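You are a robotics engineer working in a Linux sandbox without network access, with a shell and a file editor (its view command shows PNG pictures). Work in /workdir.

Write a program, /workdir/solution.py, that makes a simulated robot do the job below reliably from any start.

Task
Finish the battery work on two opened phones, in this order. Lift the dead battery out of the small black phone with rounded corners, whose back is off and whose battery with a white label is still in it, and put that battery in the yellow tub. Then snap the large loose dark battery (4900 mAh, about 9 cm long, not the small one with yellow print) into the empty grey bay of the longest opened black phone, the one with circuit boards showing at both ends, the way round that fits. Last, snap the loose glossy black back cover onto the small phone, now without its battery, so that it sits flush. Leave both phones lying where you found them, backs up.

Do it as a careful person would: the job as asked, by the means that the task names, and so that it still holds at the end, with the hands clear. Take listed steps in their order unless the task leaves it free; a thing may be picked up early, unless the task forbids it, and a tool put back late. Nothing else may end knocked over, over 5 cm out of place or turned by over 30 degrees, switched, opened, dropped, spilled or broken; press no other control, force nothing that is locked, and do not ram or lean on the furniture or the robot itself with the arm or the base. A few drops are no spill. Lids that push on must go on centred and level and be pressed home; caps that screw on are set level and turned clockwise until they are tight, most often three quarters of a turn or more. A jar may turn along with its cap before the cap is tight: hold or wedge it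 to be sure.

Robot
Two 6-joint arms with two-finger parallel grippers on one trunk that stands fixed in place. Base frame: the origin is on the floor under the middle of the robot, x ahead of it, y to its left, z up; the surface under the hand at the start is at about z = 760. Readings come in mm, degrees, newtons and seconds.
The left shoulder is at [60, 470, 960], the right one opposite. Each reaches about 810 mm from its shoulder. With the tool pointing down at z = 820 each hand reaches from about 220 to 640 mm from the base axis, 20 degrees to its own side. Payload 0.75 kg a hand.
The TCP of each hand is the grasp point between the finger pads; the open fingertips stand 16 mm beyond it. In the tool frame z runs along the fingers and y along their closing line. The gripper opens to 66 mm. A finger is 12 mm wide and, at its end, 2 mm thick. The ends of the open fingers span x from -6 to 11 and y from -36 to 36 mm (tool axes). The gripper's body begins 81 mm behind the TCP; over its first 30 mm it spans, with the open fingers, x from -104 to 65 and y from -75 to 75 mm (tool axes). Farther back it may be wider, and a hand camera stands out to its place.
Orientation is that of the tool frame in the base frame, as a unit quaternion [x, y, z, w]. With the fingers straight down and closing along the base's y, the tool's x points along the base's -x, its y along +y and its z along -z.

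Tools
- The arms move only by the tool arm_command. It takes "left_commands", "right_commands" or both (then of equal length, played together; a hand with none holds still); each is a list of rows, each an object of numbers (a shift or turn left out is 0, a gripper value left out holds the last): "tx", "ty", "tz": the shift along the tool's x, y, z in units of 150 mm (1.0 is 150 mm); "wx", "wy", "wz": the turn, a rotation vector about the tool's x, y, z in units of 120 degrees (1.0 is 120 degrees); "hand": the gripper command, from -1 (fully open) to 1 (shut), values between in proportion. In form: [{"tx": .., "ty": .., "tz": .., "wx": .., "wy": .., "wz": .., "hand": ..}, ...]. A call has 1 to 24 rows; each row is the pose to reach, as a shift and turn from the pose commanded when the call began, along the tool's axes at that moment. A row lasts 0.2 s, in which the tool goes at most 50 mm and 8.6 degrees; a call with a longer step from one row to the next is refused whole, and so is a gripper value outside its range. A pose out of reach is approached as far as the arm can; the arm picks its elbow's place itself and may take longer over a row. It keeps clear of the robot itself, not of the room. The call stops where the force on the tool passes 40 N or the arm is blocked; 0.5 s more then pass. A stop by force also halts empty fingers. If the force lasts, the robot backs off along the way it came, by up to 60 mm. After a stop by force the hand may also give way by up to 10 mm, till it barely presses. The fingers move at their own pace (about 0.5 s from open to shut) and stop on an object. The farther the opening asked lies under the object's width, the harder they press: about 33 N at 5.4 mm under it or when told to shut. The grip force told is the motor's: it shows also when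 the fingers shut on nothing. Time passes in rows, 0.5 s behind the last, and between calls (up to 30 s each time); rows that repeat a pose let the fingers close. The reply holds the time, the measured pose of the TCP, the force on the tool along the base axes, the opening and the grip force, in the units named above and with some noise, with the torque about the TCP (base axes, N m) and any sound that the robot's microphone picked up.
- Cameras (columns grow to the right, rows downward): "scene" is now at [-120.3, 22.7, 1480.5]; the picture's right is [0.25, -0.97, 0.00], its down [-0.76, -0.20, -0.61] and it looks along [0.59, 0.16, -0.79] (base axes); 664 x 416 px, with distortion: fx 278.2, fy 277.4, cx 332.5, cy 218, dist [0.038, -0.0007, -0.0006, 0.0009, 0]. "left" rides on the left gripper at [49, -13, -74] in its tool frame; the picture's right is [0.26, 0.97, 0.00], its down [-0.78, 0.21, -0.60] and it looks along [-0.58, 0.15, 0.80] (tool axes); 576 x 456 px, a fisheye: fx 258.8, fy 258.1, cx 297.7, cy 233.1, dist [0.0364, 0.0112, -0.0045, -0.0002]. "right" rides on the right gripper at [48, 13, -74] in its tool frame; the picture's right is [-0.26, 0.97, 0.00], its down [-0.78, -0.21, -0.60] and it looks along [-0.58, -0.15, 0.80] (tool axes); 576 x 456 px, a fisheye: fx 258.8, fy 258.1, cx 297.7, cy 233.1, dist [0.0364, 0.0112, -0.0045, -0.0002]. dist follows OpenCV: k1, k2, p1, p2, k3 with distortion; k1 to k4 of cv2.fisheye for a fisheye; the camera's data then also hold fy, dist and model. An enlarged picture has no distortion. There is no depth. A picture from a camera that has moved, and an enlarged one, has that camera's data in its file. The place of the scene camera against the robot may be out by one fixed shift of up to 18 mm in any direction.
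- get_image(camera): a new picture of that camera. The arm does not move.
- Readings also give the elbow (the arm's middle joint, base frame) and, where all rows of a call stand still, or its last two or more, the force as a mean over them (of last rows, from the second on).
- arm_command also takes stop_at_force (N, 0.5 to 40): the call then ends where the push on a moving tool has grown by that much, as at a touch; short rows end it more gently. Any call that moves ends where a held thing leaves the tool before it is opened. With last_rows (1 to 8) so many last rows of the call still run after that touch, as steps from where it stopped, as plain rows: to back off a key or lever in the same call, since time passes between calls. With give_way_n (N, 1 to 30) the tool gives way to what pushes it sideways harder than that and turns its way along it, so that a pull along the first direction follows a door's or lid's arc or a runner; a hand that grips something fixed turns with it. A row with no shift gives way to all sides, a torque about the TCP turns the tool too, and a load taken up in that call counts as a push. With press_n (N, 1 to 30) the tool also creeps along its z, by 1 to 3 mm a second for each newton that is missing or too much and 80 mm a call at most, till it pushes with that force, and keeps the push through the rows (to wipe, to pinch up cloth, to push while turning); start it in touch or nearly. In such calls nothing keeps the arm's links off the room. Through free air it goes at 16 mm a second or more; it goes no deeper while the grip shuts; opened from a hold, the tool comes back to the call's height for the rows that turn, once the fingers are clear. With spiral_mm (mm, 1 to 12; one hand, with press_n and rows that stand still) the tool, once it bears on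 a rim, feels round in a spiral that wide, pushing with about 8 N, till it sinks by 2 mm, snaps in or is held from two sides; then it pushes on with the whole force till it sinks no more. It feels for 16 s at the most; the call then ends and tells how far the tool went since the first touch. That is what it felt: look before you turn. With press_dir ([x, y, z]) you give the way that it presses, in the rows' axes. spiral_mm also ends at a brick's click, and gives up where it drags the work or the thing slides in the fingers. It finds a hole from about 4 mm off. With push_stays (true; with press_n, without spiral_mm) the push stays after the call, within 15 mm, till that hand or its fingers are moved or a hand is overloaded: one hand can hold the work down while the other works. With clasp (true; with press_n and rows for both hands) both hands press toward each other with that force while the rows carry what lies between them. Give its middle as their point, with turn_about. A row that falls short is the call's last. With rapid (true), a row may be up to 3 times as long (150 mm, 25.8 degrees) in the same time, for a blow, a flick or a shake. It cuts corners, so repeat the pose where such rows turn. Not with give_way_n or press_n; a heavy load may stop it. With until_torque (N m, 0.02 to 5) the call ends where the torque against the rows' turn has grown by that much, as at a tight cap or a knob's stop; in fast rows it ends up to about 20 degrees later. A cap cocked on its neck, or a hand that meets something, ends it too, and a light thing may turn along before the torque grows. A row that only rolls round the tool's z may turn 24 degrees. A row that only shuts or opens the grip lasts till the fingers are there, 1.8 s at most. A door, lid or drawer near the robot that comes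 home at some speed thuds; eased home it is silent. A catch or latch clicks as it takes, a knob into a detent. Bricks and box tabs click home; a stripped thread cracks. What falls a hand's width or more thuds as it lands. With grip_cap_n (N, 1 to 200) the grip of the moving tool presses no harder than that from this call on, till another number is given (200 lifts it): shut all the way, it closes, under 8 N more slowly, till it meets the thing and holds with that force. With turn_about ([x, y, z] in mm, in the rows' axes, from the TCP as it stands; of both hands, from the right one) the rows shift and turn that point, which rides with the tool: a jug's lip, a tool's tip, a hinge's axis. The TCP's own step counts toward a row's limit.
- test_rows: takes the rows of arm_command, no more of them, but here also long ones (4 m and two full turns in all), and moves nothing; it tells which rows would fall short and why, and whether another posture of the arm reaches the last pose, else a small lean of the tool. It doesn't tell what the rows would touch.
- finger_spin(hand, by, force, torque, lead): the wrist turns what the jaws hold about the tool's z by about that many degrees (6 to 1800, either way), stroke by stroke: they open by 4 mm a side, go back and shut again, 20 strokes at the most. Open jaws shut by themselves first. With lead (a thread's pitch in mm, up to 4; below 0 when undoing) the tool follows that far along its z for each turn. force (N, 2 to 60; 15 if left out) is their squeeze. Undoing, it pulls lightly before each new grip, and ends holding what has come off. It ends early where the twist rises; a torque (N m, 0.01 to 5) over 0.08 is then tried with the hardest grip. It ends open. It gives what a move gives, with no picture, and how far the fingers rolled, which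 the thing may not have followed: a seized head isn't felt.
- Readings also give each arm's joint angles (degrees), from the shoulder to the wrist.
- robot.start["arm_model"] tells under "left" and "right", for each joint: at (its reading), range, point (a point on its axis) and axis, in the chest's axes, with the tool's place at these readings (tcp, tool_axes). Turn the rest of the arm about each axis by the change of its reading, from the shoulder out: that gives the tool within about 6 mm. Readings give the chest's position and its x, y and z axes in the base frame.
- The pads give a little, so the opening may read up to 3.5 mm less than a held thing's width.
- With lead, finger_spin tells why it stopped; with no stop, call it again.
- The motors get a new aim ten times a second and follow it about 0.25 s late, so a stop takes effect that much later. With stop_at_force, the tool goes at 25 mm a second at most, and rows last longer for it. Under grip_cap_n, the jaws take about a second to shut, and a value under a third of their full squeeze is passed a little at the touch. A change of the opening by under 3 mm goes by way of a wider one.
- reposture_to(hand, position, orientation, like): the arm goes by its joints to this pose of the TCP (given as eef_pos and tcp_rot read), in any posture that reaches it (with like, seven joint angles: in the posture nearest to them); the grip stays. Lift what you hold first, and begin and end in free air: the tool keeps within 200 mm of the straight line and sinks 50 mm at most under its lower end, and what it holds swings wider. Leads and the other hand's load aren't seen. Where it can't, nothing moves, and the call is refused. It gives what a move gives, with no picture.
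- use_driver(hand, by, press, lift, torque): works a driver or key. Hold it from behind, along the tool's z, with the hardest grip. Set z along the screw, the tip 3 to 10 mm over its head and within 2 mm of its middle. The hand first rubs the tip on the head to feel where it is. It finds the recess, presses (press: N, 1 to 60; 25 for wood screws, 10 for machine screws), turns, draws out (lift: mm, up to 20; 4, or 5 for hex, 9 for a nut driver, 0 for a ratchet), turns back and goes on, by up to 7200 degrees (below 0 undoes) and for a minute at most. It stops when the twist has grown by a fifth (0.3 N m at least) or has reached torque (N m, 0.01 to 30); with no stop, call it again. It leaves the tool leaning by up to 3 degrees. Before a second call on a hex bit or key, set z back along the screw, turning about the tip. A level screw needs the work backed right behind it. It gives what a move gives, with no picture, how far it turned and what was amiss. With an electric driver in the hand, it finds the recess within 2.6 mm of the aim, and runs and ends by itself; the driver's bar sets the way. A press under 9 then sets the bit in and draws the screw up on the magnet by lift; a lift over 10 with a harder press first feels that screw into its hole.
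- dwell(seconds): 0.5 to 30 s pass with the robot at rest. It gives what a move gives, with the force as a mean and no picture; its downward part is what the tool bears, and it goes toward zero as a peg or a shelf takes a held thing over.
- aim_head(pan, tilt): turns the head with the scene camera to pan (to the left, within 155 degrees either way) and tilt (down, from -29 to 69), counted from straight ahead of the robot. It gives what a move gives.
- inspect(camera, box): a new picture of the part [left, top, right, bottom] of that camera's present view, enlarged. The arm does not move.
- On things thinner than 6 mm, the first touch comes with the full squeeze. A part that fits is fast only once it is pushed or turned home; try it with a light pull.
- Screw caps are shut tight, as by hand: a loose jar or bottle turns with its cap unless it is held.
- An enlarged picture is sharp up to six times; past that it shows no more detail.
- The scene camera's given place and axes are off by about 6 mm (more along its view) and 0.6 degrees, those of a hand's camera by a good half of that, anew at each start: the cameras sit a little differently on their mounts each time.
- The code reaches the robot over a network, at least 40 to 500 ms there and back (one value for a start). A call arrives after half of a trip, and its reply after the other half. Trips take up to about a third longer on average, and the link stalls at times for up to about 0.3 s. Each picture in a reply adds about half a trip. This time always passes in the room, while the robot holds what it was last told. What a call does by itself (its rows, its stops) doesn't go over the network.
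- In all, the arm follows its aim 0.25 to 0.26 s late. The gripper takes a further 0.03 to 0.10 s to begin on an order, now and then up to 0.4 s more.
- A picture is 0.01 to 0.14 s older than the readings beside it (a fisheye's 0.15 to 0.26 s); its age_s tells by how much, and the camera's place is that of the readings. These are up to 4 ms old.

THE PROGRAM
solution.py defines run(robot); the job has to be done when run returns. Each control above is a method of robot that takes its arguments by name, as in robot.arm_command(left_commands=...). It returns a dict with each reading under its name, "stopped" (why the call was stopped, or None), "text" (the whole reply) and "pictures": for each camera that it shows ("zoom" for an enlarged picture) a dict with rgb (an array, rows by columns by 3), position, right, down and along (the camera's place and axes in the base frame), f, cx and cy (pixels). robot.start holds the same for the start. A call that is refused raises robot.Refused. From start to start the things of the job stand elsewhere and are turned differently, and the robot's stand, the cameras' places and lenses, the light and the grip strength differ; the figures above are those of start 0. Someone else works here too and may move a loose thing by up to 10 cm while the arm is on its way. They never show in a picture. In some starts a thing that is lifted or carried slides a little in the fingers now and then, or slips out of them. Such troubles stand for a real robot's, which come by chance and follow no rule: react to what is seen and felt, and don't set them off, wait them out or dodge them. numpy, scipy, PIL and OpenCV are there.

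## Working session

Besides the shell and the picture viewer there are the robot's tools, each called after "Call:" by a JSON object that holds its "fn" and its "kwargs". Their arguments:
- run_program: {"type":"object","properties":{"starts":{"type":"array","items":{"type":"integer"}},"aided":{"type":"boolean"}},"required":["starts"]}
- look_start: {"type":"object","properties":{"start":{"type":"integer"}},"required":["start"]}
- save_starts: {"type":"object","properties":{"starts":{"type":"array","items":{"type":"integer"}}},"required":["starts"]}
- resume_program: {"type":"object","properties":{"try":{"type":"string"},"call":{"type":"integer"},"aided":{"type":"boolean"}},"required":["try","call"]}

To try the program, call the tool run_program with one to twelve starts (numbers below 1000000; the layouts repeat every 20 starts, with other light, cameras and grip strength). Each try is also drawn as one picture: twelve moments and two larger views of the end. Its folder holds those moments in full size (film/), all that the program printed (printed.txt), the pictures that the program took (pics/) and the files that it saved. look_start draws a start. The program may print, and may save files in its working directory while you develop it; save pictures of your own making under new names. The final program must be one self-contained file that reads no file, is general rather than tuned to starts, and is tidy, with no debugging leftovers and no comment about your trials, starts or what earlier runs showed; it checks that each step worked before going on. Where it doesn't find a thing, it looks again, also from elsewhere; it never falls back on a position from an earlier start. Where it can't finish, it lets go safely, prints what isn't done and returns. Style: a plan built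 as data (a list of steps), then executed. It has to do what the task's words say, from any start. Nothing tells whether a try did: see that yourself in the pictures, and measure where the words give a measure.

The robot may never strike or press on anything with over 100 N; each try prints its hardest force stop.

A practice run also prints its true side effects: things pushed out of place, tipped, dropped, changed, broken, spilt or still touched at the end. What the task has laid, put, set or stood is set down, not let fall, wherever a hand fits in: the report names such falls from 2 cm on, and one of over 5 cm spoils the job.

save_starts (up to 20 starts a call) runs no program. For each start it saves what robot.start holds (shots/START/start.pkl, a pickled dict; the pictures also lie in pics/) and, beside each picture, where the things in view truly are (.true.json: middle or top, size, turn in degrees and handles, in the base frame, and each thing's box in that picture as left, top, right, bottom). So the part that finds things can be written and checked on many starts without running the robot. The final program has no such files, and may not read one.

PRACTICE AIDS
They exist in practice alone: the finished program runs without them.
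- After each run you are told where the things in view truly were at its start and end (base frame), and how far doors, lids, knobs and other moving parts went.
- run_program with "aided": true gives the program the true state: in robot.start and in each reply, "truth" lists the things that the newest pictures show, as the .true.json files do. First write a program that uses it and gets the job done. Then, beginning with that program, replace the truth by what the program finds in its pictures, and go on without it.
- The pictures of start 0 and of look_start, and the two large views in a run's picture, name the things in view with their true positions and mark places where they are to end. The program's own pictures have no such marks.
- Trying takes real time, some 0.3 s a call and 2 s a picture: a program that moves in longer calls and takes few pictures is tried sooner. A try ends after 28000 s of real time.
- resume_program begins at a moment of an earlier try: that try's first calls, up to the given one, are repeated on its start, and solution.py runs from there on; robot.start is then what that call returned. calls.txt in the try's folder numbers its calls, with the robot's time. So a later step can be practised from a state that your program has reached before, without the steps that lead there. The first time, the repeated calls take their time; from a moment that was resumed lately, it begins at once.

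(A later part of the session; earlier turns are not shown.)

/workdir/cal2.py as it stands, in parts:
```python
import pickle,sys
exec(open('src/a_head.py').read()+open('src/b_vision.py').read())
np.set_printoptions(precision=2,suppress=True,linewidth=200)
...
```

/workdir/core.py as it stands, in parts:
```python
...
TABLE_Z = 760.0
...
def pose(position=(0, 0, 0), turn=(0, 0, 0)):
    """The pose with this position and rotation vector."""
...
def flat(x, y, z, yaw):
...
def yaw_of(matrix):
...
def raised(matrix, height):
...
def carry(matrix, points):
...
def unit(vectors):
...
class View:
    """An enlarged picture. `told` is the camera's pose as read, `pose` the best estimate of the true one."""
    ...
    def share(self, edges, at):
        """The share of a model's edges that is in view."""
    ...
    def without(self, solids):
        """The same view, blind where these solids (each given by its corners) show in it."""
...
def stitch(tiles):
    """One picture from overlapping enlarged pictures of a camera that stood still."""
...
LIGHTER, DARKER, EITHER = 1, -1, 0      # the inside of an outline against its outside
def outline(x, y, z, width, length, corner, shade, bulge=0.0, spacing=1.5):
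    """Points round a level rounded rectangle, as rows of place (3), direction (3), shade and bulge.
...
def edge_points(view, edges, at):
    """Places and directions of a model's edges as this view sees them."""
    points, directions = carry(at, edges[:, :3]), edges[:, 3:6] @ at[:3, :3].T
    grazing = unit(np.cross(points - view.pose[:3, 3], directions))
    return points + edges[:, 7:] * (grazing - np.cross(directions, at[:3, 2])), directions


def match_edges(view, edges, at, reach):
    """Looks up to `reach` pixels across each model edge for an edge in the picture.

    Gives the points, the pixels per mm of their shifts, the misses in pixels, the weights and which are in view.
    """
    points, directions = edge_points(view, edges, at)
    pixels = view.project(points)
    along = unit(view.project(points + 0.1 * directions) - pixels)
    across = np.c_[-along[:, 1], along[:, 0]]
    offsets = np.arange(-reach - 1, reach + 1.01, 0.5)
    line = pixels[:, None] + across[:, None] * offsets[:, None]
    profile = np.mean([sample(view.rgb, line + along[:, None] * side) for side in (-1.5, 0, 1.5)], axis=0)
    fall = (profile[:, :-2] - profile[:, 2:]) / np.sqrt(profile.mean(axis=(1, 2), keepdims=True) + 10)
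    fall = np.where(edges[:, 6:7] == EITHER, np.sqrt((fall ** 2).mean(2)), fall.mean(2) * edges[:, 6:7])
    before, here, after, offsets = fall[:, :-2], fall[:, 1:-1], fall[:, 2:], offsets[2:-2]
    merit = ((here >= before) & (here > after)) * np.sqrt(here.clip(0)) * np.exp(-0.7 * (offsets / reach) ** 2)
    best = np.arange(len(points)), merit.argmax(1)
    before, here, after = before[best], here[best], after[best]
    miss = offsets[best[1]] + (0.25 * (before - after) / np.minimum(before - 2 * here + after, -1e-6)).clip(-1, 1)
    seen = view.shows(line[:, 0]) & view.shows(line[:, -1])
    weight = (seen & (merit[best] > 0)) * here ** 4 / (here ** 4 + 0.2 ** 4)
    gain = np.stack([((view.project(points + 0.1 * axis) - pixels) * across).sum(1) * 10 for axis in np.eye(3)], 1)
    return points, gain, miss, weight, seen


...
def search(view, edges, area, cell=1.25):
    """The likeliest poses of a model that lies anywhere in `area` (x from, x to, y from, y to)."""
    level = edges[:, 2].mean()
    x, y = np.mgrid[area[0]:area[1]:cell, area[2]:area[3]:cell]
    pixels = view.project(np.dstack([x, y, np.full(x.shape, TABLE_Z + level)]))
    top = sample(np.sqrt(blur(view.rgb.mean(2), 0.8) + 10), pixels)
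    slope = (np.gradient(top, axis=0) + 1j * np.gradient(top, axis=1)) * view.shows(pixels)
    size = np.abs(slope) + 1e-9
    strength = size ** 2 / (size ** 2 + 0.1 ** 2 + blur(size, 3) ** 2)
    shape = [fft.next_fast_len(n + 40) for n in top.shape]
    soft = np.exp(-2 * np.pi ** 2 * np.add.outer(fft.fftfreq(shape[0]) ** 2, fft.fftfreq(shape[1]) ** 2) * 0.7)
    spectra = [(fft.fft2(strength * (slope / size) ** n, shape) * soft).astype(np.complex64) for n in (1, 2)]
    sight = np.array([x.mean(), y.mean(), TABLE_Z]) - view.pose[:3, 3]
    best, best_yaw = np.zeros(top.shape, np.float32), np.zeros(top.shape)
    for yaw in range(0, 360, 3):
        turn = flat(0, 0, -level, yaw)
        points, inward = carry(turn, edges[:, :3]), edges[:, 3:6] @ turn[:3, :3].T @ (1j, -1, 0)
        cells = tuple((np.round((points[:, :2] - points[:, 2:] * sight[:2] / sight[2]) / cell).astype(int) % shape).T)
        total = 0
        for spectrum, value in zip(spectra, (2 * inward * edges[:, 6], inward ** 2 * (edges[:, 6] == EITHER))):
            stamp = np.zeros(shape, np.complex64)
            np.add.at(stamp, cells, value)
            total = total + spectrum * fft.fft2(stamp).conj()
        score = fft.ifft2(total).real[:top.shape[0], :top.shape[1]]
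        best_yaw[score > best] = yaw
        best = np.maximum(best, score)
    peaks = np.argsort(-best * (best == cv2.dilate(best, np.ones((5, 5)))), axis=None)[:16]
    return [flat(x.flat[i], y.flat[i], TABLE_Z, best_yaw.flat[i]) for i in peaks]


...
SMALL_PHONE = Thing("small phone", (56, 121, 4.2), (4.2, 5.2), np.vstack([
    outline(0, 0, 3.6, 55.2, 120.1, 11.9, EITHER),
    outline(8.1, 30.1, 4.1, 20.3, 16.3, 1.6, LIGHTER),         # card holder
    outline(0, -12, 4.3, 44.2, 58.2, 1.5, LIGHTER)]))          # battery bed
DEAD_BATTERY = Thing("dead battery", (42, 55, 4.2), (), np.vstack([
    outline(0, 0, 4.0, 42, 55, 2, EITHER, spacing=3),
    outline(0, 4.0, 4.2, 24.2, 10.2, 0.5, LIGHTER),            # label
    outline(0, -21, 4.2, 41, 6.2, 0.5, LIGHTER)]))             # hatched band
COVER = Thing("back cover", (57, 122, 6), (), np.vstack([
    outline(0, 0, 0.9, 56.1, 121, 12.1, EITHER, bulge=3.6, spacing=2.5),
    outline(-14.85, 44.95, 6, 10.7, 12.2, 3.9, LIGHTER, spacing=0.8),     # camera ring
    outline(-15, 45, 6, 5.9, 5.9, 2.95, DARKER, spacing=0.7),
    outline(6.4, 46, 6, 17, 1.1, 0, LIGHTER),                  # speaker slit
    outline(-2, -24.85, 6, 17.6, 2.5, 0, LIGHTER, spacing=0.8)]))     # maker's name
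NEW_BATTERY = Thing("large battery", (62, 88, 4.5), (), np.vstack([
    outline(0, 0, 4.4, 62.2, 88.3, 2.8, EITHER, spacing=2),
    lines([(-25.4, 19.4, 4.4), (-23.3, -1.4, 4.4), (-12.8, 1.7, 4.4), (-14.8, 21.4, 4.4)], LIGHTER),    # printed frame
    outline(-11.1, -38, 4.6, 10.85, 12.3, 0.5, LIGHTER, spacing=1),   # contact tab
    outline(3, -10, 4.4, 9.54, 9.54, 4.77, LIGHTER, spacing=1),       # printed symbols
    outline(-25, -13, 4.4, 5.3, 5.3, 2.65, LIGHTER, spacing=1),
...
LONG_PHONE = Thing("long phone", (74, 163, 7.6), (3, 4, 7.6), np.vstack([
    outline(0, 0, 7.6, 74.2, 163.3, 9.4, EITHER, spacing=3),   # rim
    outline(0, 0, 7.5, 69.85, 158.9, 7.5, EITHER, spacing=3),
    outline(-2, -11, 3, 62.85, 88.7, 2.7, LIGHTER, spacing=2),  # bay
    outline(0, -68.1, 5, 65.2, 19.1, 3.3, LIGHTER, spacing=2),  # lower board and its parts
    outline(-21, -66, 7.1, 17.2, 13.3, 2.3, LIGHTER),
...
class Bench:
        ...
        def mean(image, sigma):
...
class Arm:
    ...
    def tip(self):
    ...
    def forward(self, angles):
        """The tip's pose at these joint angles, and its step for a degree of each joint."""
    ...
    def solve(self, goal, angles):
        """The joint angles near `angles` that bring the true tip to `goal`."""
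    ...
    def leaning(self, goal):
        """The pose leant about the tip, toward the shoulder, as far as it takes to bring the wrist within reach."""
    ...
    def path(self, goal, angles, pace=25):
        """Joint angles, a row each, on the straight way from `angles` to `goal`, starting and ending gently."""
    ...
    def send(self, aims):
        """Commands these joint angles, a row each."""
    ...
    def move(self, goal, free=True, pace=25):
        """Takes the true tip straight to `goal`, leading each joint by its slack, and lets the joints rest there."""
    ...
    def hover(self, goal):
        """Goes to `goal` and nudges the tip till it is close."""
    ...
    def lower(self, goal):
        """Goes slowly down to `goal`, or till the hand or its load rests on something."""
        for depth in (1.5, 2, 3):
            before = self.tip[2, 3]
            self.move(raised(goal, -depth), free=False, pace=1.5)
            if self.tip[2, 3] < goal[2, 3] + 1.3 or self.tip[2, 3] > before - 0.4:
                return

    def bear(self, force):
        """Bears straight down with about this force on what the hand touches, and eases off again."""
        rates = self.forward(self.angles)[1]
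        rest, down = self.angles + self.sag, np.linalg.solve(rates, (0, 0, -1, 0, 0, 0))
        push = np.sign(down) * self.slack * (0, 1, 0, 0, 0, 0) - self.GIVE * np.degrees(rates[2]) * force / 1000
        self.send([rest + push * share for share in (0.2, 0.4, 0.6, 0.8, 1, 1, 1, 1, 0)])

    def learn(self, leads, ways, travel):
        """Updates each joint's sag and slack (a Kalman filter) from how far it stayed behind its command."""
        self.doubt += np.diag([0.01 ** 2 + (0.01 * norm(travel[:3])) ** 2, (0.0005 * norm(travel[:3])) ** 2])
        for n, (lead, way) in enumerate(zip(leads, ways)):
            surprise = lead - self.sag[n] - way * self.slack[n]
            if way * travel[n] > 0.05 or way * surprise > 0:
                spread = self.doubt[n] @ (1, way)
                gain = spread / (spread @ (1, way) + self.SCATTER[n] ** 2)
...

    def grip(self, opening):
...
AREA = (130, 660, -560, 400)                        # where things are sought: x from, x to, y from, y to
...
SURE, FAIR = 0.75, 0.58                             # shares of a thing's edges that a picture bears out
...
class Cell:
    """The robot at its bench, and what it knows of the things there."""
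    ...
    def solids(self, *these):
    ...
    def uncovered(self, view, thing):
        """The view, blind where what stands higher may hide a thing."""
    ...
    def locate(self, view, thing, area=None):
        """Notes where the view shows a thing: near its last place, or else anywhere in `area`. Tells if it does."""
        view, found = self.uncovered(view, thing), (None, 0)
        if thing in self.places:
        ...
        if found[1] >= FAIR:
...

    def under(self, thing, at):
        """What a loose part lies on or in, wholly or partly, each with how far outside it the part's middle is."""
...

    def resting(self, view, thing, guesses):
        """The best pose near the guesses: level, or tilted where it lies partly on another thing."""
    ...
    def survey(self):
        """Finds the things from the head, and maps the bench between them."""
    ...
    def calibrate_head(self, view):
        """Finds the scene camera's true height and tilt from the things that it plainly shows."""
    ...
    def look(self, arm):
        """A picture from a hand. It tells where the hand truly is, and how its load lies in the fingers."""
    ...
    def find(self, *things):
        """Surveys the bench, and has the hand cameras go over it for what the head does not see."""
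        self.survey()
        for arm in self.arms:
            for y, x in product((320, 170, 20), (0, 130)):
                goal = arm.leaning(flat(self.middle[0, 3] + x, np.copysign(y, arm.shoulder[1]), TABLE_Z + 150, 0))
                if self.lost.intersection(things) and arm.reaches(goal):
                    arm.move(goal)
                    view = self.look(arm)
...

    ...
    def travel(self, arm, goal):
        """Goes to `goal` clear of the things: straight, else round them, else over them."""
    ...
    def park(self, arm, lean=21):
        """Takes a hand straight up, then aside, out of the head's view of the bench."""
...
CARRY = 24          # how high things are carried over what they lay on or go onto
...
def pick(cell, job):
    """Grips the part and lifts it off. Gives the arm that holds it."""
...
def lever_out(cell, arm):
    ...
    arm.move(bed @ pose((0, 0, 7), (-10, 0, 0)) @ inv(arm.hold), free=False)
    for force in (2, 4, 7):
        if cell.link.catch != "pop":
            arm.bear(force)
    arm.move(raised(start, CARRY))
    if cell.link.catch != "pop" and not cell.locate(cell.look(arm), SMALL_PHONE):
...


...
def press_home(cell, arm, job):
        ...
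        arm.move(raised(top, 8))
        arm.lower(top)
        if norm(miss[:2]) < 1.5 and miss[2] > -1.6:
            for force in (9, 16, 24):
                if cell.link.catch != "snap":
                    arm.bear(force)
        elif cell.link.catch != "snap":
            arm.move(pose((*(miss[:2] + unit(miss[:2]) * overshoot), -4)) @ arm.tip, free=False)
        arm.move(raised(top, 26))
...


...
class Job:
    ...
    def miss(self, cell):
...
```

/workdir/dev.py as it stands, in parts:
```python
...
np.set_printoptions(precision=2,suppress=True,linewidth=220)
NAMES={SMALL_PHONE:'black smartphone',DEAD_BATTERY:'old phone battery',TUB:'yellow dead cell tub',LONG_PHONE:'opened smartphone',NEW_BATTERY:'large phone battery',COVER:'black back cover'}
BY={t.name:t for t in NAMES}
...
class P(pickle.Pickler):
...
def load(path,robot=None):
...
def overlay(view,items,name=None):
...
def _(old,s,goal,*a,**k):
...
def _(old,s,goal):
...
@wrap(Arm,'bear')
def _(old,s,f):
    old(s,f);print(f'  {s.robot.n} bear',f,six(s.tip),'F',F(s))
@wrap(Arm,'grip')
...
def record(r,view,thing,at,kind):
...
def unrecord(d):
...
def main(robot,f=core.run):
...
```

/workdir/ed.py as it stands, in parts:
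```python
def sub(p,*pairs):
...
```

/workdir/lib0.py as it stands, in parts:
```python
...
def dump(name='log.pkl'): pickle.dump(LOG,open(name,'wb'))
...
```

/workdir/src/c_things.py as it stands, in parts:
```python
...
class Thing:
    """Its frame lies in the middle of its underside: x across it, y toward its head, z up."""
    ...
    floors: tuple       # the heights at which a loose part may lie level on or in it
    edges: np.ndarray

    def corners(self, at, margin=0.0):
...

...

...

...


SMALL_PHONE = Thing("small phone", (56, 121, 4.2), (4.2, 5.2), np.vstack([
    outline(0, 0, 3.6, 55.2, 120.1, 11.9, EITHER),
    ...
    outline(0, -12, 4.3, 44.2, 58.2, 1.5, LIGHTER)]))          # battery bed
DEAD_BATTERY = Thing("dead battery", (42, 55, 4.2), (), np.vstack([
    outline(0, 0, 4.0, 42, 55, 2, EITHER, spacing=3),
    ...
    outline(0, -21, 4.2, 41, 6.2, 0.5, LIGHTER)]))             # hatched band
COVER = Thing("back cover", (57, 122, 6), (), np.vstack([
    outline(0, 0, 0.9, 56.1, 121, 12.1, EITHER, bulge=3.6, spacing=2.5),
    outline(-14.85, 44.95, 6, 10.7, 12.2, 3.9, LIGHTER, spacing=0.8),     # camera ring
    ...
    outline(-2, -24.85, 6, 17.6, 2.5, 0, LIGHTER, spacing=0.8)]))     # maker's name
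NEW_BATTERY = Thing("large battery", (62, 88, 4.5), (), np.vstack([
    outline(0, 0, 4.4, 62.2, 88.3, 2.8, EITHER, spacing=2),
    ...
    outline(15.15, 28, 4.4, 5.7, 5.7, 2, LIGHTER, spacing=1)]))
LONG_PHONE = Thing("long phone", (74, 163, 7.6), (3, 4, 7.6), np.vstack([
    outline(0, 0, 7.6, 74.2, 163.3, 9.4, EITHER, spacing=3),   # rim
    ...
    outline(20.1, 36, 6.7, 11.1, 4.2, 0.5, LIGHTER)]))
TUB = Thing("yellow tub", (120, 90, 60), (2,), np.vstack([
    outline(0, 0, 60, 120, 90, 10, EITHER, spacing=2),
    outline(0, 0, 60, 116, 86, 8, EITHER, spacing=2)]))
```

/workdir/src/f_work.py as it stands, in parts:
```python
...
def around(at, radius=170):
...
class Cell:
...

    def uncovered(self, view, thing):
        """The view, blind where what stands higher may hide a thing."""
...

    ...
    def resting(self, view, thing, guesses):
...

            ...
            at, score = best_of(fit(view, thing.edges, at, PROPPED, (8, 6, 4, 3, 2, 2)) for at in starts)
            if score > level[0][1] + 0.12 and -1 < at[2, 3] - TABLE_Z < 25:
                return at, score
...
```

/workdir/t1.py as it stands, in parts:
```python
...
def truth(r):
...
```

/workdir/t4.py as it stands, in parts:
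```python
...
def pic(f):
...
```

```bash
cd /workdir && cat > e1.py <<'E'
from ed import sub
sub('src/b_vision.py',
('    grazing = unit(','def match_edges'),'''    slant = np.arcsin(unit(np.cross(points - view.pose[:3, 3], directions)) @ at[:3, 2:3]).clip(0.14)
    rounding = np.cross(directions, at[:3, 2]) * (np.cos(slant) - 1) + at[:3, 2] * (np.sin(slant) - 0.14)
    return points + edges[:, 7:] * rounding, directions


''',
'''    sight = np.array([x.mean(), y.mean(), TABLE_Z]) - view.pose[:3, 3]
''','''    middle = np.array([x.mean(), y.mean(), TABLE_Z])
    sight = middle - view.pose[:3, 3]
''',
'''        turn = flat(0, 0, -level, yaw)
        points, inward = carry(turn, edges[:, :3]), edges[:, 3:6] @ turn[:3, :3].T @ (1j, -1, 0)
''','''        points, directions = edge_points(view, edges, flat(*middle, yaw))
        points, inward = points - middle - (0, 0, level), directions @ (1j, -1, 0)
''')
sub('src/c_things.py',
'outline(0, 0, 0.9, 56.1, 121, 12.1, EITHER, bulge=3.6, spacing=2.5)','outline(0, 0, 0, 56.75, 122.35, 12.4, EITHER, bulge=8.8, spacing=2.5)',
'''    edges: np.ndarray
''','''    proof: float        # the share of its edges that must show to tell it from look-alikes
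    edges: np.ndarray
''',
'(4.2, 5.2), np','(4.2, 5.2), 0.72, np','(42, 55, 4.2), (), np','(42, 55, 4.2), (), 0.77, np','(57, 122, 6), (), np','(57, 122, 6), (), 0.7, np',
'(62, 88, 4.5), (), np','(62, 88, 4.5), (), 0.66, np','(3, 4, 7.6), np','(3, 4, 7.6), 0.58, np','(2,), np','(2,), 0.66, np')
sub('src/f_work.py',
('''        view, found = self.uncovered(view, thing), (None, 0)''','''    def under('''),'''        place, score = None, 0
        if thing in self.places:
            near = [self.places[thing] @ pose((x, y, 0)) for x, y in product((0, -2.5, 2.5), repeat=2)]
            place, score = self.resting(self.uncovered(view, thing), thing, near)
        for part in (view.without(self.solids(thing, *self.lost)), view) if area else ():
            if score < SURE:
                elsewhere, merit = self.resting(part, thing, search(part, thing.edges, area))
                if merit * (0.7 + 0.3 * part.share(thing.edges, elsewhere)) > max(thing.proof, score + 0.05):
                    place, score = elsewhere, merit
        if score >= FAIR:
            self.places[thing] = place
            self.lost.discard(thing)
        return score >= FAIR

''',
('''        for arm in self.arms:
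            for y, x in product''','''                if self.lost.intersection(things) and'''),'''        for arm in self.arms:
            spots = [(self.middle[0, 3] + x, np.copysign(y, arm.shoulder[1])) for y in (20, 170, 320) for x in (130, 0)]
            for x, y in [self.places.get(TUB, self.middle)[:2, 3], *spots]:
                goal = arm.leaning(flat(x, y, TABLE_Z + 150, 0))
''')
sub('src/e_arm.py',
('    def bear(self','    def learn('),'''    def bear(self, most, until):
        """Bears down ever harder, up to about `most` newtons or till that sound is heard, and eases off again."""
        rates = self.forward(self.angles)[1]
        rest, down = self.angles + self.sag, np.linalg.solve(rates, (0, 0, -1, 0, 0, 0))
        lead, newton = np.sign(down) * self.slack * (0, 1, 0, 0, 0, 0), -self.GIVE * np.degrees(rates[2]) / 1000
        for first in range(-5, most, 6):
            if self.link.catch != until:
                self.send([rest + lead + newton * force for force in range(first, first + 6)])
        self.send([self.angles + self.sag])

''','free=False, pace=1.5','free=False, pace=1.2')
sub('src/g_steps.py',
('    for force in (2, 4, 7):','    arm.move(raised(start, CARRY))'),'''    arm.bear(7, until="pop")
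''',
('''        arm.lower(top)
''','''            arm.move(pose((*(miss[:2]'''),'''        if norm(miss[:2]) < 1.5 and miss[2] > -1.6:
            arm.lower(raised(top, 3))
            arm.bear(30, until="snap")
        else:
            arm.lower(top)
''')
sub('dev.py','''def _(old,s,f):
    old(s,f);print(f'  {s.robot.n} bear\'''','''def _(old,s,f,**k):
    old(s,f,**k);print(f'  {s.robot.n} bear\'''')
E
python3 e1.py && sh build.sh && cat > t5.py <<'E'
from dev import *
import core
for s in (0,5,7,9):
    d=pickle.load(open(f'v/pan{s}.pkl','rb'))
    print(type(d), list(d.keys()) if isinstance(d,dict) else len(d))
E
python3 t5.py; cat t4.py | head -30
```

```text
<class 'tuple'> 2
<class 'tuple'> 2
<class 'tuple'> 2
<class 'tuple'> 2
from dev import *
import json,glob
def rect(view,at,z=6,s=8,w=70,l=135):
    y,x=np.mgrid[l/2:-l/2:-1/s,-w/2:w/2:1/s]
    P=carry(at,np.dstack([x,y,np.full(x.shape,z)]))
    u=view.project(P).astype(np.float32)
    return (255*(cv2.remap(view.rgb,u[...,0],u[...,1],cv2.INTER_CUBIC).clip(0,255)/255)**.7).astype(np.uint8)[:,:,::-1]
def pic(f):
    d=json.load(open(f[:-4]+'.json'));d['rgb']=cv2.imread(f)[:,:,::-1];return d
if __name__=='__main__':
    out=[]
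    for s in(0,5,7,9):
        d=pickle.load(open(f'runs/011_start{s}/pics.pkl','rb'))
        print(type(d),len(d),[type(x) for x in (d if not isinstance(d,dict) else d.keys())][:4], list(d)[:10] if isinstance(d,dict) else '')
        break
```

```bash
cd /workdir && cat > t8.py <<'E'
from dev import *
import dev,core,glob,json
from t4 import pic
dev.RECORD=False
def pans(run):
    fs=sorted(glob.glob(run+'/pics/*_zoom.png')); fs=[f for f in fs if json.load(open(f[:-4]+'.json'))['position'][2]>1300]
    return [fs[i:i+6] for i in range(0,len(fs)-5,6)]
def fresh():
    c=Cell.__new__(Cell); c.arms=[]; c.things=[TUB, DEAD_BATTERY, LONG_PHONE, SMALL_PHONE, NEW_BATTERY, COVER]; c.places={}; c.lost=set(c.things); c.head_error=None; return c
if __name__=='__main__':
  for run in sys.argv[1:]:
    c=fresh(); print(run)
    v=View(stitch([pic(f) for f in pans(run)[0]])); c.calibrate_head(v); c.places={}
    for t in c.things: c.locate(v,t,AREA)
E
python3 t8.py runs/040_start{8,11,14,25} runs/036_start{1,2} | sed 's/ \+/ /g' | cut -c1-150
```

```text
runs/040_start8
 locate S yellow tub ok [364.6 -42. 760. -0. 0. 89.9] d scores [0.89] seen 1.00 cpu 1.2
 locate S dead battery ok [396. 98.1 760. -0. -0. -90.3] d scores [0.95] seen 1.00 cpu 1.2
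 locate S long phone ok [ 337. -316.1 760. -0. 0. -67.3] d scores [0.86] seen 1.00 cpu 1.3
 locate S small phone ok [404.9 97.8 760. 0. 0. -90.2] d scores [0.97] seen 0.63 cpu 1.2
 locate S large battery ok [ 254.3 -201.7 760. 0. 0. -0.2] d scores [1.0] seen 1.00 cpu 1.2
 locate S back cover ok [264.7 118.2 760. -0. 0. 0. ] d scores [0.88] seen 1.00 cpu 1.2
runs/040_start11
 locate S yellow tub ok [365.6 -30.6 760. -0. 0. 90.4] d scores [0.9] seen 1.00 cpu 1.1
 locate S dead battery ok [395.6 109.8 760. -0. -0. -89.7] d scores [0.97] seen 1.00 cpu 1.2
 locate S long phone ok [ 402.1 -249.5 760. -0. -0. -38.2] d scores [0.94] seen 1.00 cpu 1.3
 locate S small phone ok [404.5 109.6 760. 0. -0. -89.5] d scores [0.97] seen 0.63 cpu 1.2
 locate S large battery ok [ 256.6 -191.4 760. 0. 0. 0.3] d scores [1.0] seen 1.00 cpu 1.2
 locate S back cover ok [264.2 128.7 760. -0. 0. 0.6] d scores [0.89] seen 1.00 cpu 1.2
runs/040_start14
 locate S yellow tub ok [418.3 -44.7 760. -0. -0. 90. ] d scores [0.88] seen 1.00 cpu 1.0
 locate S dead battery ok [449.6 95.3 760. -0. -0. -90. ] d scores [0.98] seen 1.00 cpu 1.1
 locate S long phone ok [ 443.5 -207. 760. -0. 0. 106.9] d scores [0.8] seen 1.00 cpu 1.2
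 locate S small phone ok [458.2 95.1 760. 0. -0. -90. ] d scores [0.96] seen 0.63 cpu 1.0
 locate S large battery ok [ 308.5 -204.8 760. 0. 0. -0. ] d scores [1.0] seen 1.00 cpu 1.0
 locate S back cover ok [318.1 115.2 760. -0. 0. 0.2] d scores [0.92] seen 1.00 cpu 1.1
runs/040_start25
 locate S yellow tub ok [377.4 -92.9 760. -0. 0. 89.9] d scores [0.86] seen 1.00 cpu 1.0
 locate S dead battery ok [408.8 47. 760. -0. -0. -90.1] d scores [0.96] seen 1.00 cpu 1.0
 locate S long phone ok [ 405.3 -340.3 760. -0. -0. 95.1] d scores [0.8] seen 1.00 cpu 1.1
 locate S small phone ok [417.6 46.8 760. -0. 0. -90.2] d scores [0.96] seen 0.63 cpu 1.0
 locate S large battery ok [ 267.4 -252.8 760. -0. 0. -0.1] d scores [1.0] seen 1.00 cpu 0.9
 locate S back cover ok [277.5 67.2 760. -0. 0. 0.1] d scores [0.9] seen 1.00 cpu 0.9
runs/036_start1
 locate S yellow tub ok [363.3 -34.2 760. -0. -0. 90.2] d scores [0.9] seen 1.00 cpu 0.9
 locate S dead battery ok [394. 106.1 760. -0. -0. -89.9] d scores [0.96] seen 1.00 cpu 0.9
 locate S long phone ok [ 381.2 -232.4 760. -0. 0. 114.3] d scores [0.83] seen 1.00 cpu 0.9
 locate S small phone ok [402.9 105.8 760. 0. 0. -89.9] d scores [0.97] seen 0.63 cpu 0.9
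 locate S large battery ok [ 253.9 -194.6 760. -0. 0. 0.1] d scores [1.0] seen 0.99 cpu 0.9
 locate S back cover ok [262.6 125.4 760. -0. 0. 0.3] d scores [0.9] seen 1.00 cpu 0.9
runs/036_start2
 locate S yellow tub ok [369.3 19.4 760. -0. 0. 90.4] d scores [0.9] seen 1.00 cpu 0.9
 locate S dead battery ok [399.3 160.4 760. -0. -0. -89.8] d scores [0.9] seen 1.00 cpu 0.9
 locate S long phone ok [ 378.6 -154.5 760. -0. -0. 36.1] d scores [0.79] seen 1.00 cpu 1.0
 locate S small phone ok [408.2 159.8 760. 0. -0. -89.6] d scores [0.96] seen 0.59 cpu 1.0
 locate S large battery ok [ 260.5 -141.4 760. 0. 0. 0.4] d scores [1.0] seen 1.00 cpu 1.1
 locate S back cover ok [267.8 178.8 760. -0. 0. 0.6] d scores [0.89] seen 1.00 cpu 1.1
```

```bash
cd /workdir && grep -B7 "STOP" runs/040_start11/out.txt runs/040_start8/out.txt runs/036_start[13]/out.txt | grep "move\|STOP" | cut -c1-130; cat > solution.py <<'E'
import sys; sys.path.insert(0,'/workdir')
from dev import *
import core,glob
def go(robot):
    cell,job=load('/workdir/runs/040_start6/cp7.pkl',robot)
    cell.find(job.part, TUB, SMALL_PHONE)
    for off in (11,5,-8):
        arm=core.pick(cell,job)
        tub=cell.places[TUB]
        g=flat(tub[0,3],tub[1,3]+59+off,838,yaw_of(arm.tip))
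        cell.travel(arm,g); cell.look(arm); arm.hover(g)
        last=arm.tip@arm.hold
        arm.grip(66); arm.load=None; cell.places[DEAD_BATTERY]=flat(*last[:2,3],760,yaw_of(last))
        arm.move(raised(g,40)); v=cell.look(arm); record(robot,v,DEAD_BATTERY,last,'x'); overlay(v,[],f'ov/{robot.n}_drop.jpg'); print(robot.truth['old phone battery'])
        cell.park(arm)
        P(open(f'cp{robot.n}.pkl','wb')).dump(((cell,job),robot.n))
        if robot.truth['old phone battery']['tilt']>30: cell.survey(); break
        cell.find(job.part)
def run(robot): main(robot,go)
E
```

```text
runs/040_start11/out.txt-  26 t54.8 move left [390.8 109.8 844.3   0.2   0.1   0.7] miss [ 0.5 -0.6 -0.7  0.1 -0.1  0.1] F [5.7, -
runs/040_start11/out.txt-  27 t58.0 move left [361.9 -39.6 844.3  -7.7  -4.7   0.7] miss [ 0.4  0.  -1.6  0.3  0.1  0.2] F [7.7, -
runs/040_start11/out.txt-  29 t61.1 move left [362.  -39.9 838.6  -8.6  -2.9   0.6] miss [-0.2  0.9 -4.6  0.2  0.1 -0.2] F [12.3, 
runs/040_start11/out.txt-  30 t63.6 move left [362.  -39.9 782.6  -8.6  -2.9   0.6] miss [-0.5  0.7 -0.6  0.1 -0.1 -0.1] F [9.4, -
runs/040_start11/out.txt:   STOP 31 stopped in row 4 (left hand): the held thing left the tool; the commanded pose is now the meas
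runs/040_start8/out.txt-  26 t46.6 move left [390.6  96.9 843.5  -0.    0.1  -0.4] miss [ 0.3  0.8 -1.8  0.2  0.  -0.1] F [1.5, -1
runs/040_start8/out.txt-  27 t49.6 move left [361.3 -51.  843.5  -6.9  -4.1   0.1] miss [ 0.2 -0.  -3.3  0.2  0.   0. ] F [11.0, -
runs/040_start8/out.txt-  29 t52.2 move left [361.1 -51.1 837.9  -7.7  -2.3  -0.2] miss [ 0.6  0.5 -1.3  0.3  0.1  0.1] F [10.3, -
runs/040_start8/out.txt-  30 t54.6 move left [361.1 -51.1 781.9  -7.7  -2.3  -0.2] miss [ 0.  -0.7  4.8 -0.4 -0.2 -0.1] F [-11.2, 
runs/040_start8/out.txt:   STOP 31 stopped in row 12 (left hand): the held thing left the tool; the commanded pose is now the meas
runs/040_start8/out.txt-  57 t93.4 move right [ 254.2 -201.7  769.5    0.     0.    89.8] miss [-0.8 -1.7 -0.6 -0.1  0.1 -0.3] F [
runs/040_start8/out.txt-  60 t99.4 move right [ 254.2 -201.7  758.5    0.     0.    89.8] miss [ 0.2  0.9  2.3  0.3 -0.1  0.4] F [
runs/040_start8/out.txt:   STOP 63 stopped in row 8 (right hand): the held thing left the tool; the commanded pose is now the meas
runs/036_start1/out.txt-  59 t119.8 move right [ 253.8 -194.1  784.8    0.1   -0.2  -89.9] miss [-2.  -0.2 -0.1  0.1 -0.1 -0.1] F 
runs/036_start1/out.txt:   STOP 61 stopped in row 13 (right hand): the held thing left the tool; the commanded pose is now the mea
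runs/036_start3/out.txt-  58 t96.5 move right [ 309.4 -158.6  785.3    0.3   -0.3  -89.4] miss [-0.8 -0.3 -1.2 -0.1  0.2  0.1] F [
runs/036_start3/out.txt:   STOP 61 stopped in row 1 (right hand): the held thing left the tool; the commanded pose is now the meas
```

Call:
{"fn": "resume_program", "kwargs": {"try": "040_start6", "call": 7, "aided": true}}

```text
start 6: the program ran to its end; ended at 69 s after 38 calls; force stops 0; side effects: none; picture: runs/042_start6/film.png
truly, at the start (base frame, mm): black smartphone middle [460.0, 150.0, 762.0], turned -90.0 degrees; old phone battery middle [448.0, 150.0, 766.0], turned -90.0 degrees; yellow dead cell tub middle [420.0, 10.0, 790.0], turned -90.0 degrees; opened smartphone middle [439.0, -262.0, 764.0], turned -124.0 degrees; large phone battery middle [310.0, -150.0, 762.0], turned 0.0 degrees; black back cover middle [320.0, 170.0, 763.0], turned 0.0 degrees; steel screw tray middle [575.0, 220.0, 766.0], turned -86.0 degrees
truly, at the end (base frame, mm): black smartphone middle [459.0, 150.0, 762.0], turned -91.0 degrees; old phone battery middle [445.0, 128.0, 766.0], turned 50.0 degrees; yellow dead cell tub middle [420.0, 7.0, 790.0], turned -89.0 degrees; opened smartphone middle [439.0, -262.0, 764.0], turned -124.0 degrees; black back cover middle [320.0, 170.0, 763.0], turned 0.0 degrees; red socket switch middle [600.0, 403.0, 798.0], turned to -12.0 degrees (shut -12.0, open 12.0); large phone battery middle [310.0, -150.0, 762.0], turned 0.0 degrees; steel screw tray middle [575.0, 220.0, 766.0], turned -86.0 degrees; main circuit board middle [641.0, -368.0, 761.0], turned -91.0 degrees
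truly, parts that move: red socket switch turns from -12 (shut) to 12 (open) degrees: -12 at the start, -12 to -12 on the way, -12 at the end
```

```bash
cd /workdir && grep "name\|SOUND\|bear\|Trouble\|locate . dead" runs/042_start6/out.txt | cut -c1-200 | head -60; ls runs/042_start6/ runs/042_start6/ov | tr '\n' ' '; python3 mont.py v/m.jpg 3 600 runs/042_start6/ov/*drop.jpg
```

```text
     locate S dead battery ok [448.6 155.3 764.2   0.    0.  -89.4] d  scores [0.95] seen 1.00 cpu 1.0
     locate H dead battery ok [448.3 156.  765.2   0.    0.  -89.2] d [-0.3  0.6  1.   0.1] scores [0.93] seen 1.00 cpu 0.1
     locate H dead battery ok [448.3 155.8 765.2  -0.    0.  -89.3] d [-0.  -0.2 -0.  -0.1] scores [0.83] seen 1.00 cpu 0.1
     locate H dead battery ok [448.5 155.8 764.2  -0.    0.  -89.4] d [ 0.2  0.  -1.  -0. ] scores [0.86] seen 1.00 cpu 0.1
   SOUND 27 heard: pop 'pop'
  28 bear 7 [448.4  156.24 770.59  -0.01   9.81   0.4 ] F [9.5, -6.9, 0.6]
{'name': 'old phone battery', 'centre': [445.0, 128.0, 766.0], 'size': [42.0, 55.0, 4.0], 'yaw': 50.0, 'tilt': 180, 'foot_top_z': [764.0, 768.0]}
     locate S dead battery NOT FOUND [ 527.  -448.   760.     0.     0.     0.4] d [ 104.3 -533.6   -0.    90.5] scores [0.22, 0.58, 0.58] seen 1.00 cpu 2.5
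runs/042_start6/: calls.txt cp38.pkl film film.png out.txt ov pics printed.txt solution.py views.pkl  runs/042_start6/ov: 014_pan.jpg 017_dead.jpg 017_small.jpg 019_dead.jpg 019_small.jpg 025_dead.jpg 025_small.jpg 032_hold.jpg 045_pan.jpg 37_drop.jpg 
```

View /workdir/v/m.jpg

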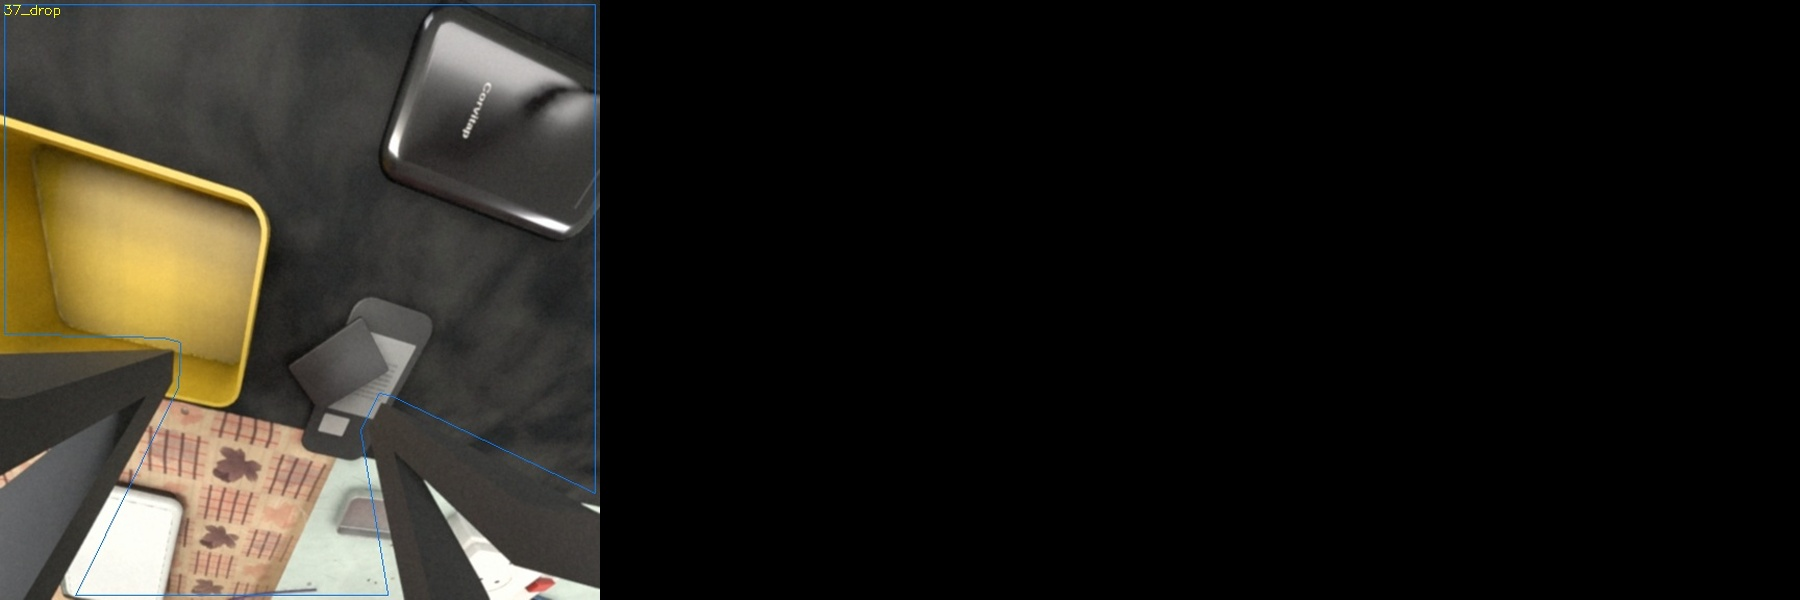

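```bash
cd /workdir && cat > e1.py <<'E'
from ed import sub
sub('src/c_things.py','COVER = Thing(','''UPTURNED_BATTERY = Thing("upturned battery", (42, 55, 4.2), (), 0.78, outline(0, 0, 4.0, 42, 55, 2, EITHER))
COVER = Thing(''')
sub('src/f_work.py',
'''            if score > level[0][1] + 0.12 and -1 < at[2, 3] - TABLE_Z < 25:''','''            if score > level[0][1] + 0.12 and -3 < thing.corners(at)[:, 2].min() - TABLE_Z < 7.5:''',
'''    def uncovered(''','''    def seek_instead(self, thing, other):
        """Takes a lost thing to look like `other` now."""
        self.things[self.things.index(thing)] = other
        self.places[other] = self.places.pop(thing)
        self.lost ^= {thing, other}
        return other

    def uncovered(''')
sub('src/g_steps.py','''    cell.find(job.part, TUB, SMALL_PHONE)
''','''    try:
        cell.find(job.part, TUB, SMALL_PHONE)
    except Trouble:
        if job.part in cell.lost and cell.link.catch == "pop":      # it may have fallen on its other side
            job.part = cell.seek_instead(job.part, UPTURNED_BATTERY if job.part is DEAD_BATTERY else DEAD_BATTERY)
        raise
''')
sub('dev.py',"NAMES={","NAMES={UPTURNED_BATTERY:'old phone battery',")
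E
python3 e1.py && sh build.sh && cat > t5.py <<'E'
from t8 import *
for run,k in (('runs/042_start6',-1),('runs/040_start11',1),('runs/040_start14',1),('runs/040_start25',1)):
    c=fresh(); v=View(stitch([pic(f) for f in pans(run)[k]])); c.calibrate_head(v); c.lost=set()
    c.locate(v,COVER,AREA); c.locate(v,UPTURNED_BATTERY,AREA)
c=load('runs/042_start6/cp38.pkl')[0]; 
class R:n=0
c.link.robot=R()
d=pickle.load(open('runs/042_start6/views.pkl','rb'))[-1]; v=unrecord(d); c.lost={DEAD_BATTERY};c.seek_instead(DEAD_BATTERY,UPTURNED_BATTERY); c.locate(v,UPTURNED_BATTERY,around(d['at'],220))
c=load(sorted(glob.glob('runs/040_start11/cp3?.pkl'))[0])[0];c.link.robot=R(); c.places.pop(DEAD_BATTERY)
for d in pickle.load(open('runs/040_start11/views.pkl','rb'))[10:28]:
    if d['thing']=='dead battery':
        v=unrecord(d); c.places.pop(UPTURNED_BATTERY,0); c.locate(v,UPTURNED_BATTERY,around(v.pose@pose((0,0,100)),220))
E
python3 t5.py | sed 's/ \+/ /g' | cut -c1-150
```

```text
 locate S back cover ok [320.3 174.8 760. -0. 0. 0.9] d scores [0.94] seen 1.00 cpu 1.2
 locate S upturned battery ok [445.5 134.3 764.2 -0. 0. 50.4] d scores [0.77, 0.88] seen 1.00 cpu 2.4
 locate S back cover ok [264.2 129. 760. -0. 0. 0.6] d scores [0.89] seen 1.00 cpu 1.1
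 locate S upturned battery ok [381. 108.4 764.2 -0. 0. 0.5] d scores [0.71, 0.86] seen 1.00 cpu 2.1
 locate S back cover ok [318.2 115.6 760. -0. 0. 0.2] d scores [0.93] seen 1.00 cpu 0.9
 locate S upturned battery ok [437.9 -10.2 762. 0. -0. 0.2] d scores [0.69, 0.86] seen 1.00 cpu 1.9
 locate S back cover ok [277.4 67.9 760. -0. 0. 0. ] d scores [0.91] seen 1.00 cpu 1.0
 locate S upturned battery ok [410.6 47.9 764.2 -0. -0. 0.3] d scores [0.72, 0.83] seen 1.00 cpu 1.9
 locate H upturned battery ok [578.5 222.6 760. -0. -0. 3.7] d [155.8 137. 0. 93.8] scores [0.37, 0.92] seen 0.52 cpu 0.4
 locate H upturned battery NOT FOUND [518.8 174.7 760. -0. 0. 4.9] d scores [0.86, 0.86] seen 0.56 cpu 0.8
 locate H upturned battery NOT FOUND [131.9 150.4 760. -0. -0. 0.4] d scores [0.59, 0.58] seen 0.48 cpu 0.8
 locate H upturned battery ok [398.7 109.6 764.2 0. -0. 0.4] d scores [0.71, 0.88] seen 1.00 cpu 0.8
 locate H upturned battery NOT FOUND [ 260. -168.4 760. -0. -0. 90.3] d scores [0.71, 0.79] seen 0.32 cpu 0.8
 locate H upturned battery ok [398.6 107.1 764.2 -0. -0. 0.4] d scores [0.8, 0.89] seen 1.00 cpu 0.8
 locate H upturned battery ok [ 466.7 -295.7 760. -0. 0. -2.5] d scores [0.84] seen 0.94 cpu 0.4
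 locate H upturned battery NOT FOUND [ 557.9 -272. 760. -0. -0. 117.5] d scores [0.87, 0.87] seen 0.53 cpu 0.8
 locate H upturned battery NOT FOUND [ 471.8 -125.2 760. -0. -0. 89.2] d scores [0.85, 0.77] seen 0.67 cpu 0.8
 locate H upturned battery NOT FOUND [466.8 -11.5 760. -0. 0. 0.5] d scores [0.79, 0.75] seen 0.52 cpu 0.8
 locate H upturned battery NOT FOUND [ 445.1 -677. 760. 0. 0. 0.4] d scores [0.68, 0.68] seen 1.00 cpu 0.8
 locate H upturned battery ok [381.8 106.1 764.2 -0. -0. 0.5] d scores [0.42, 0.96] seen 0.46 cpu 0.8
 locate H upturned battery NOT FOUND [518.8 174.6 760. -0. -0. 4.9] d scores [0.88, 0.88] seen 0.53 cpu 0.8
 locate H upturned battery NOT FOUND [132. 116.7 760. -0. -0. 0.4] d scores [0.71, 0.66] seen 0.39 cpu 0.8
 locate H upturned battery ok [383.6 109.8 765.2 0. -0. 0.1] d scores [0.78, 0.88] seen 1.00 cpu 0.8
 locate H upturned battery NOT FOUND [ 260.1 -168.5 760. -0. -0. 90.4] d scores [0.71, 0.87] seen 0.35 cpu 0.7
 locate H upturned battery ok [ 473.4 -110.3 760. 0. -0. 90.2] d scores [0.81] seen 1.00 cpu 0.4
 locate H upturned battery ok [ 473. -382. 760. 0. -0. 89.3] d scores [0.8] seen 1.00 cpu 0.4
 locate H upturned battery NOT FOUND [ 557.9 -272. 760. 0. -0. 117.6] d scores [0.86, 0.86] seen 0.52 cpu 0.9
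```

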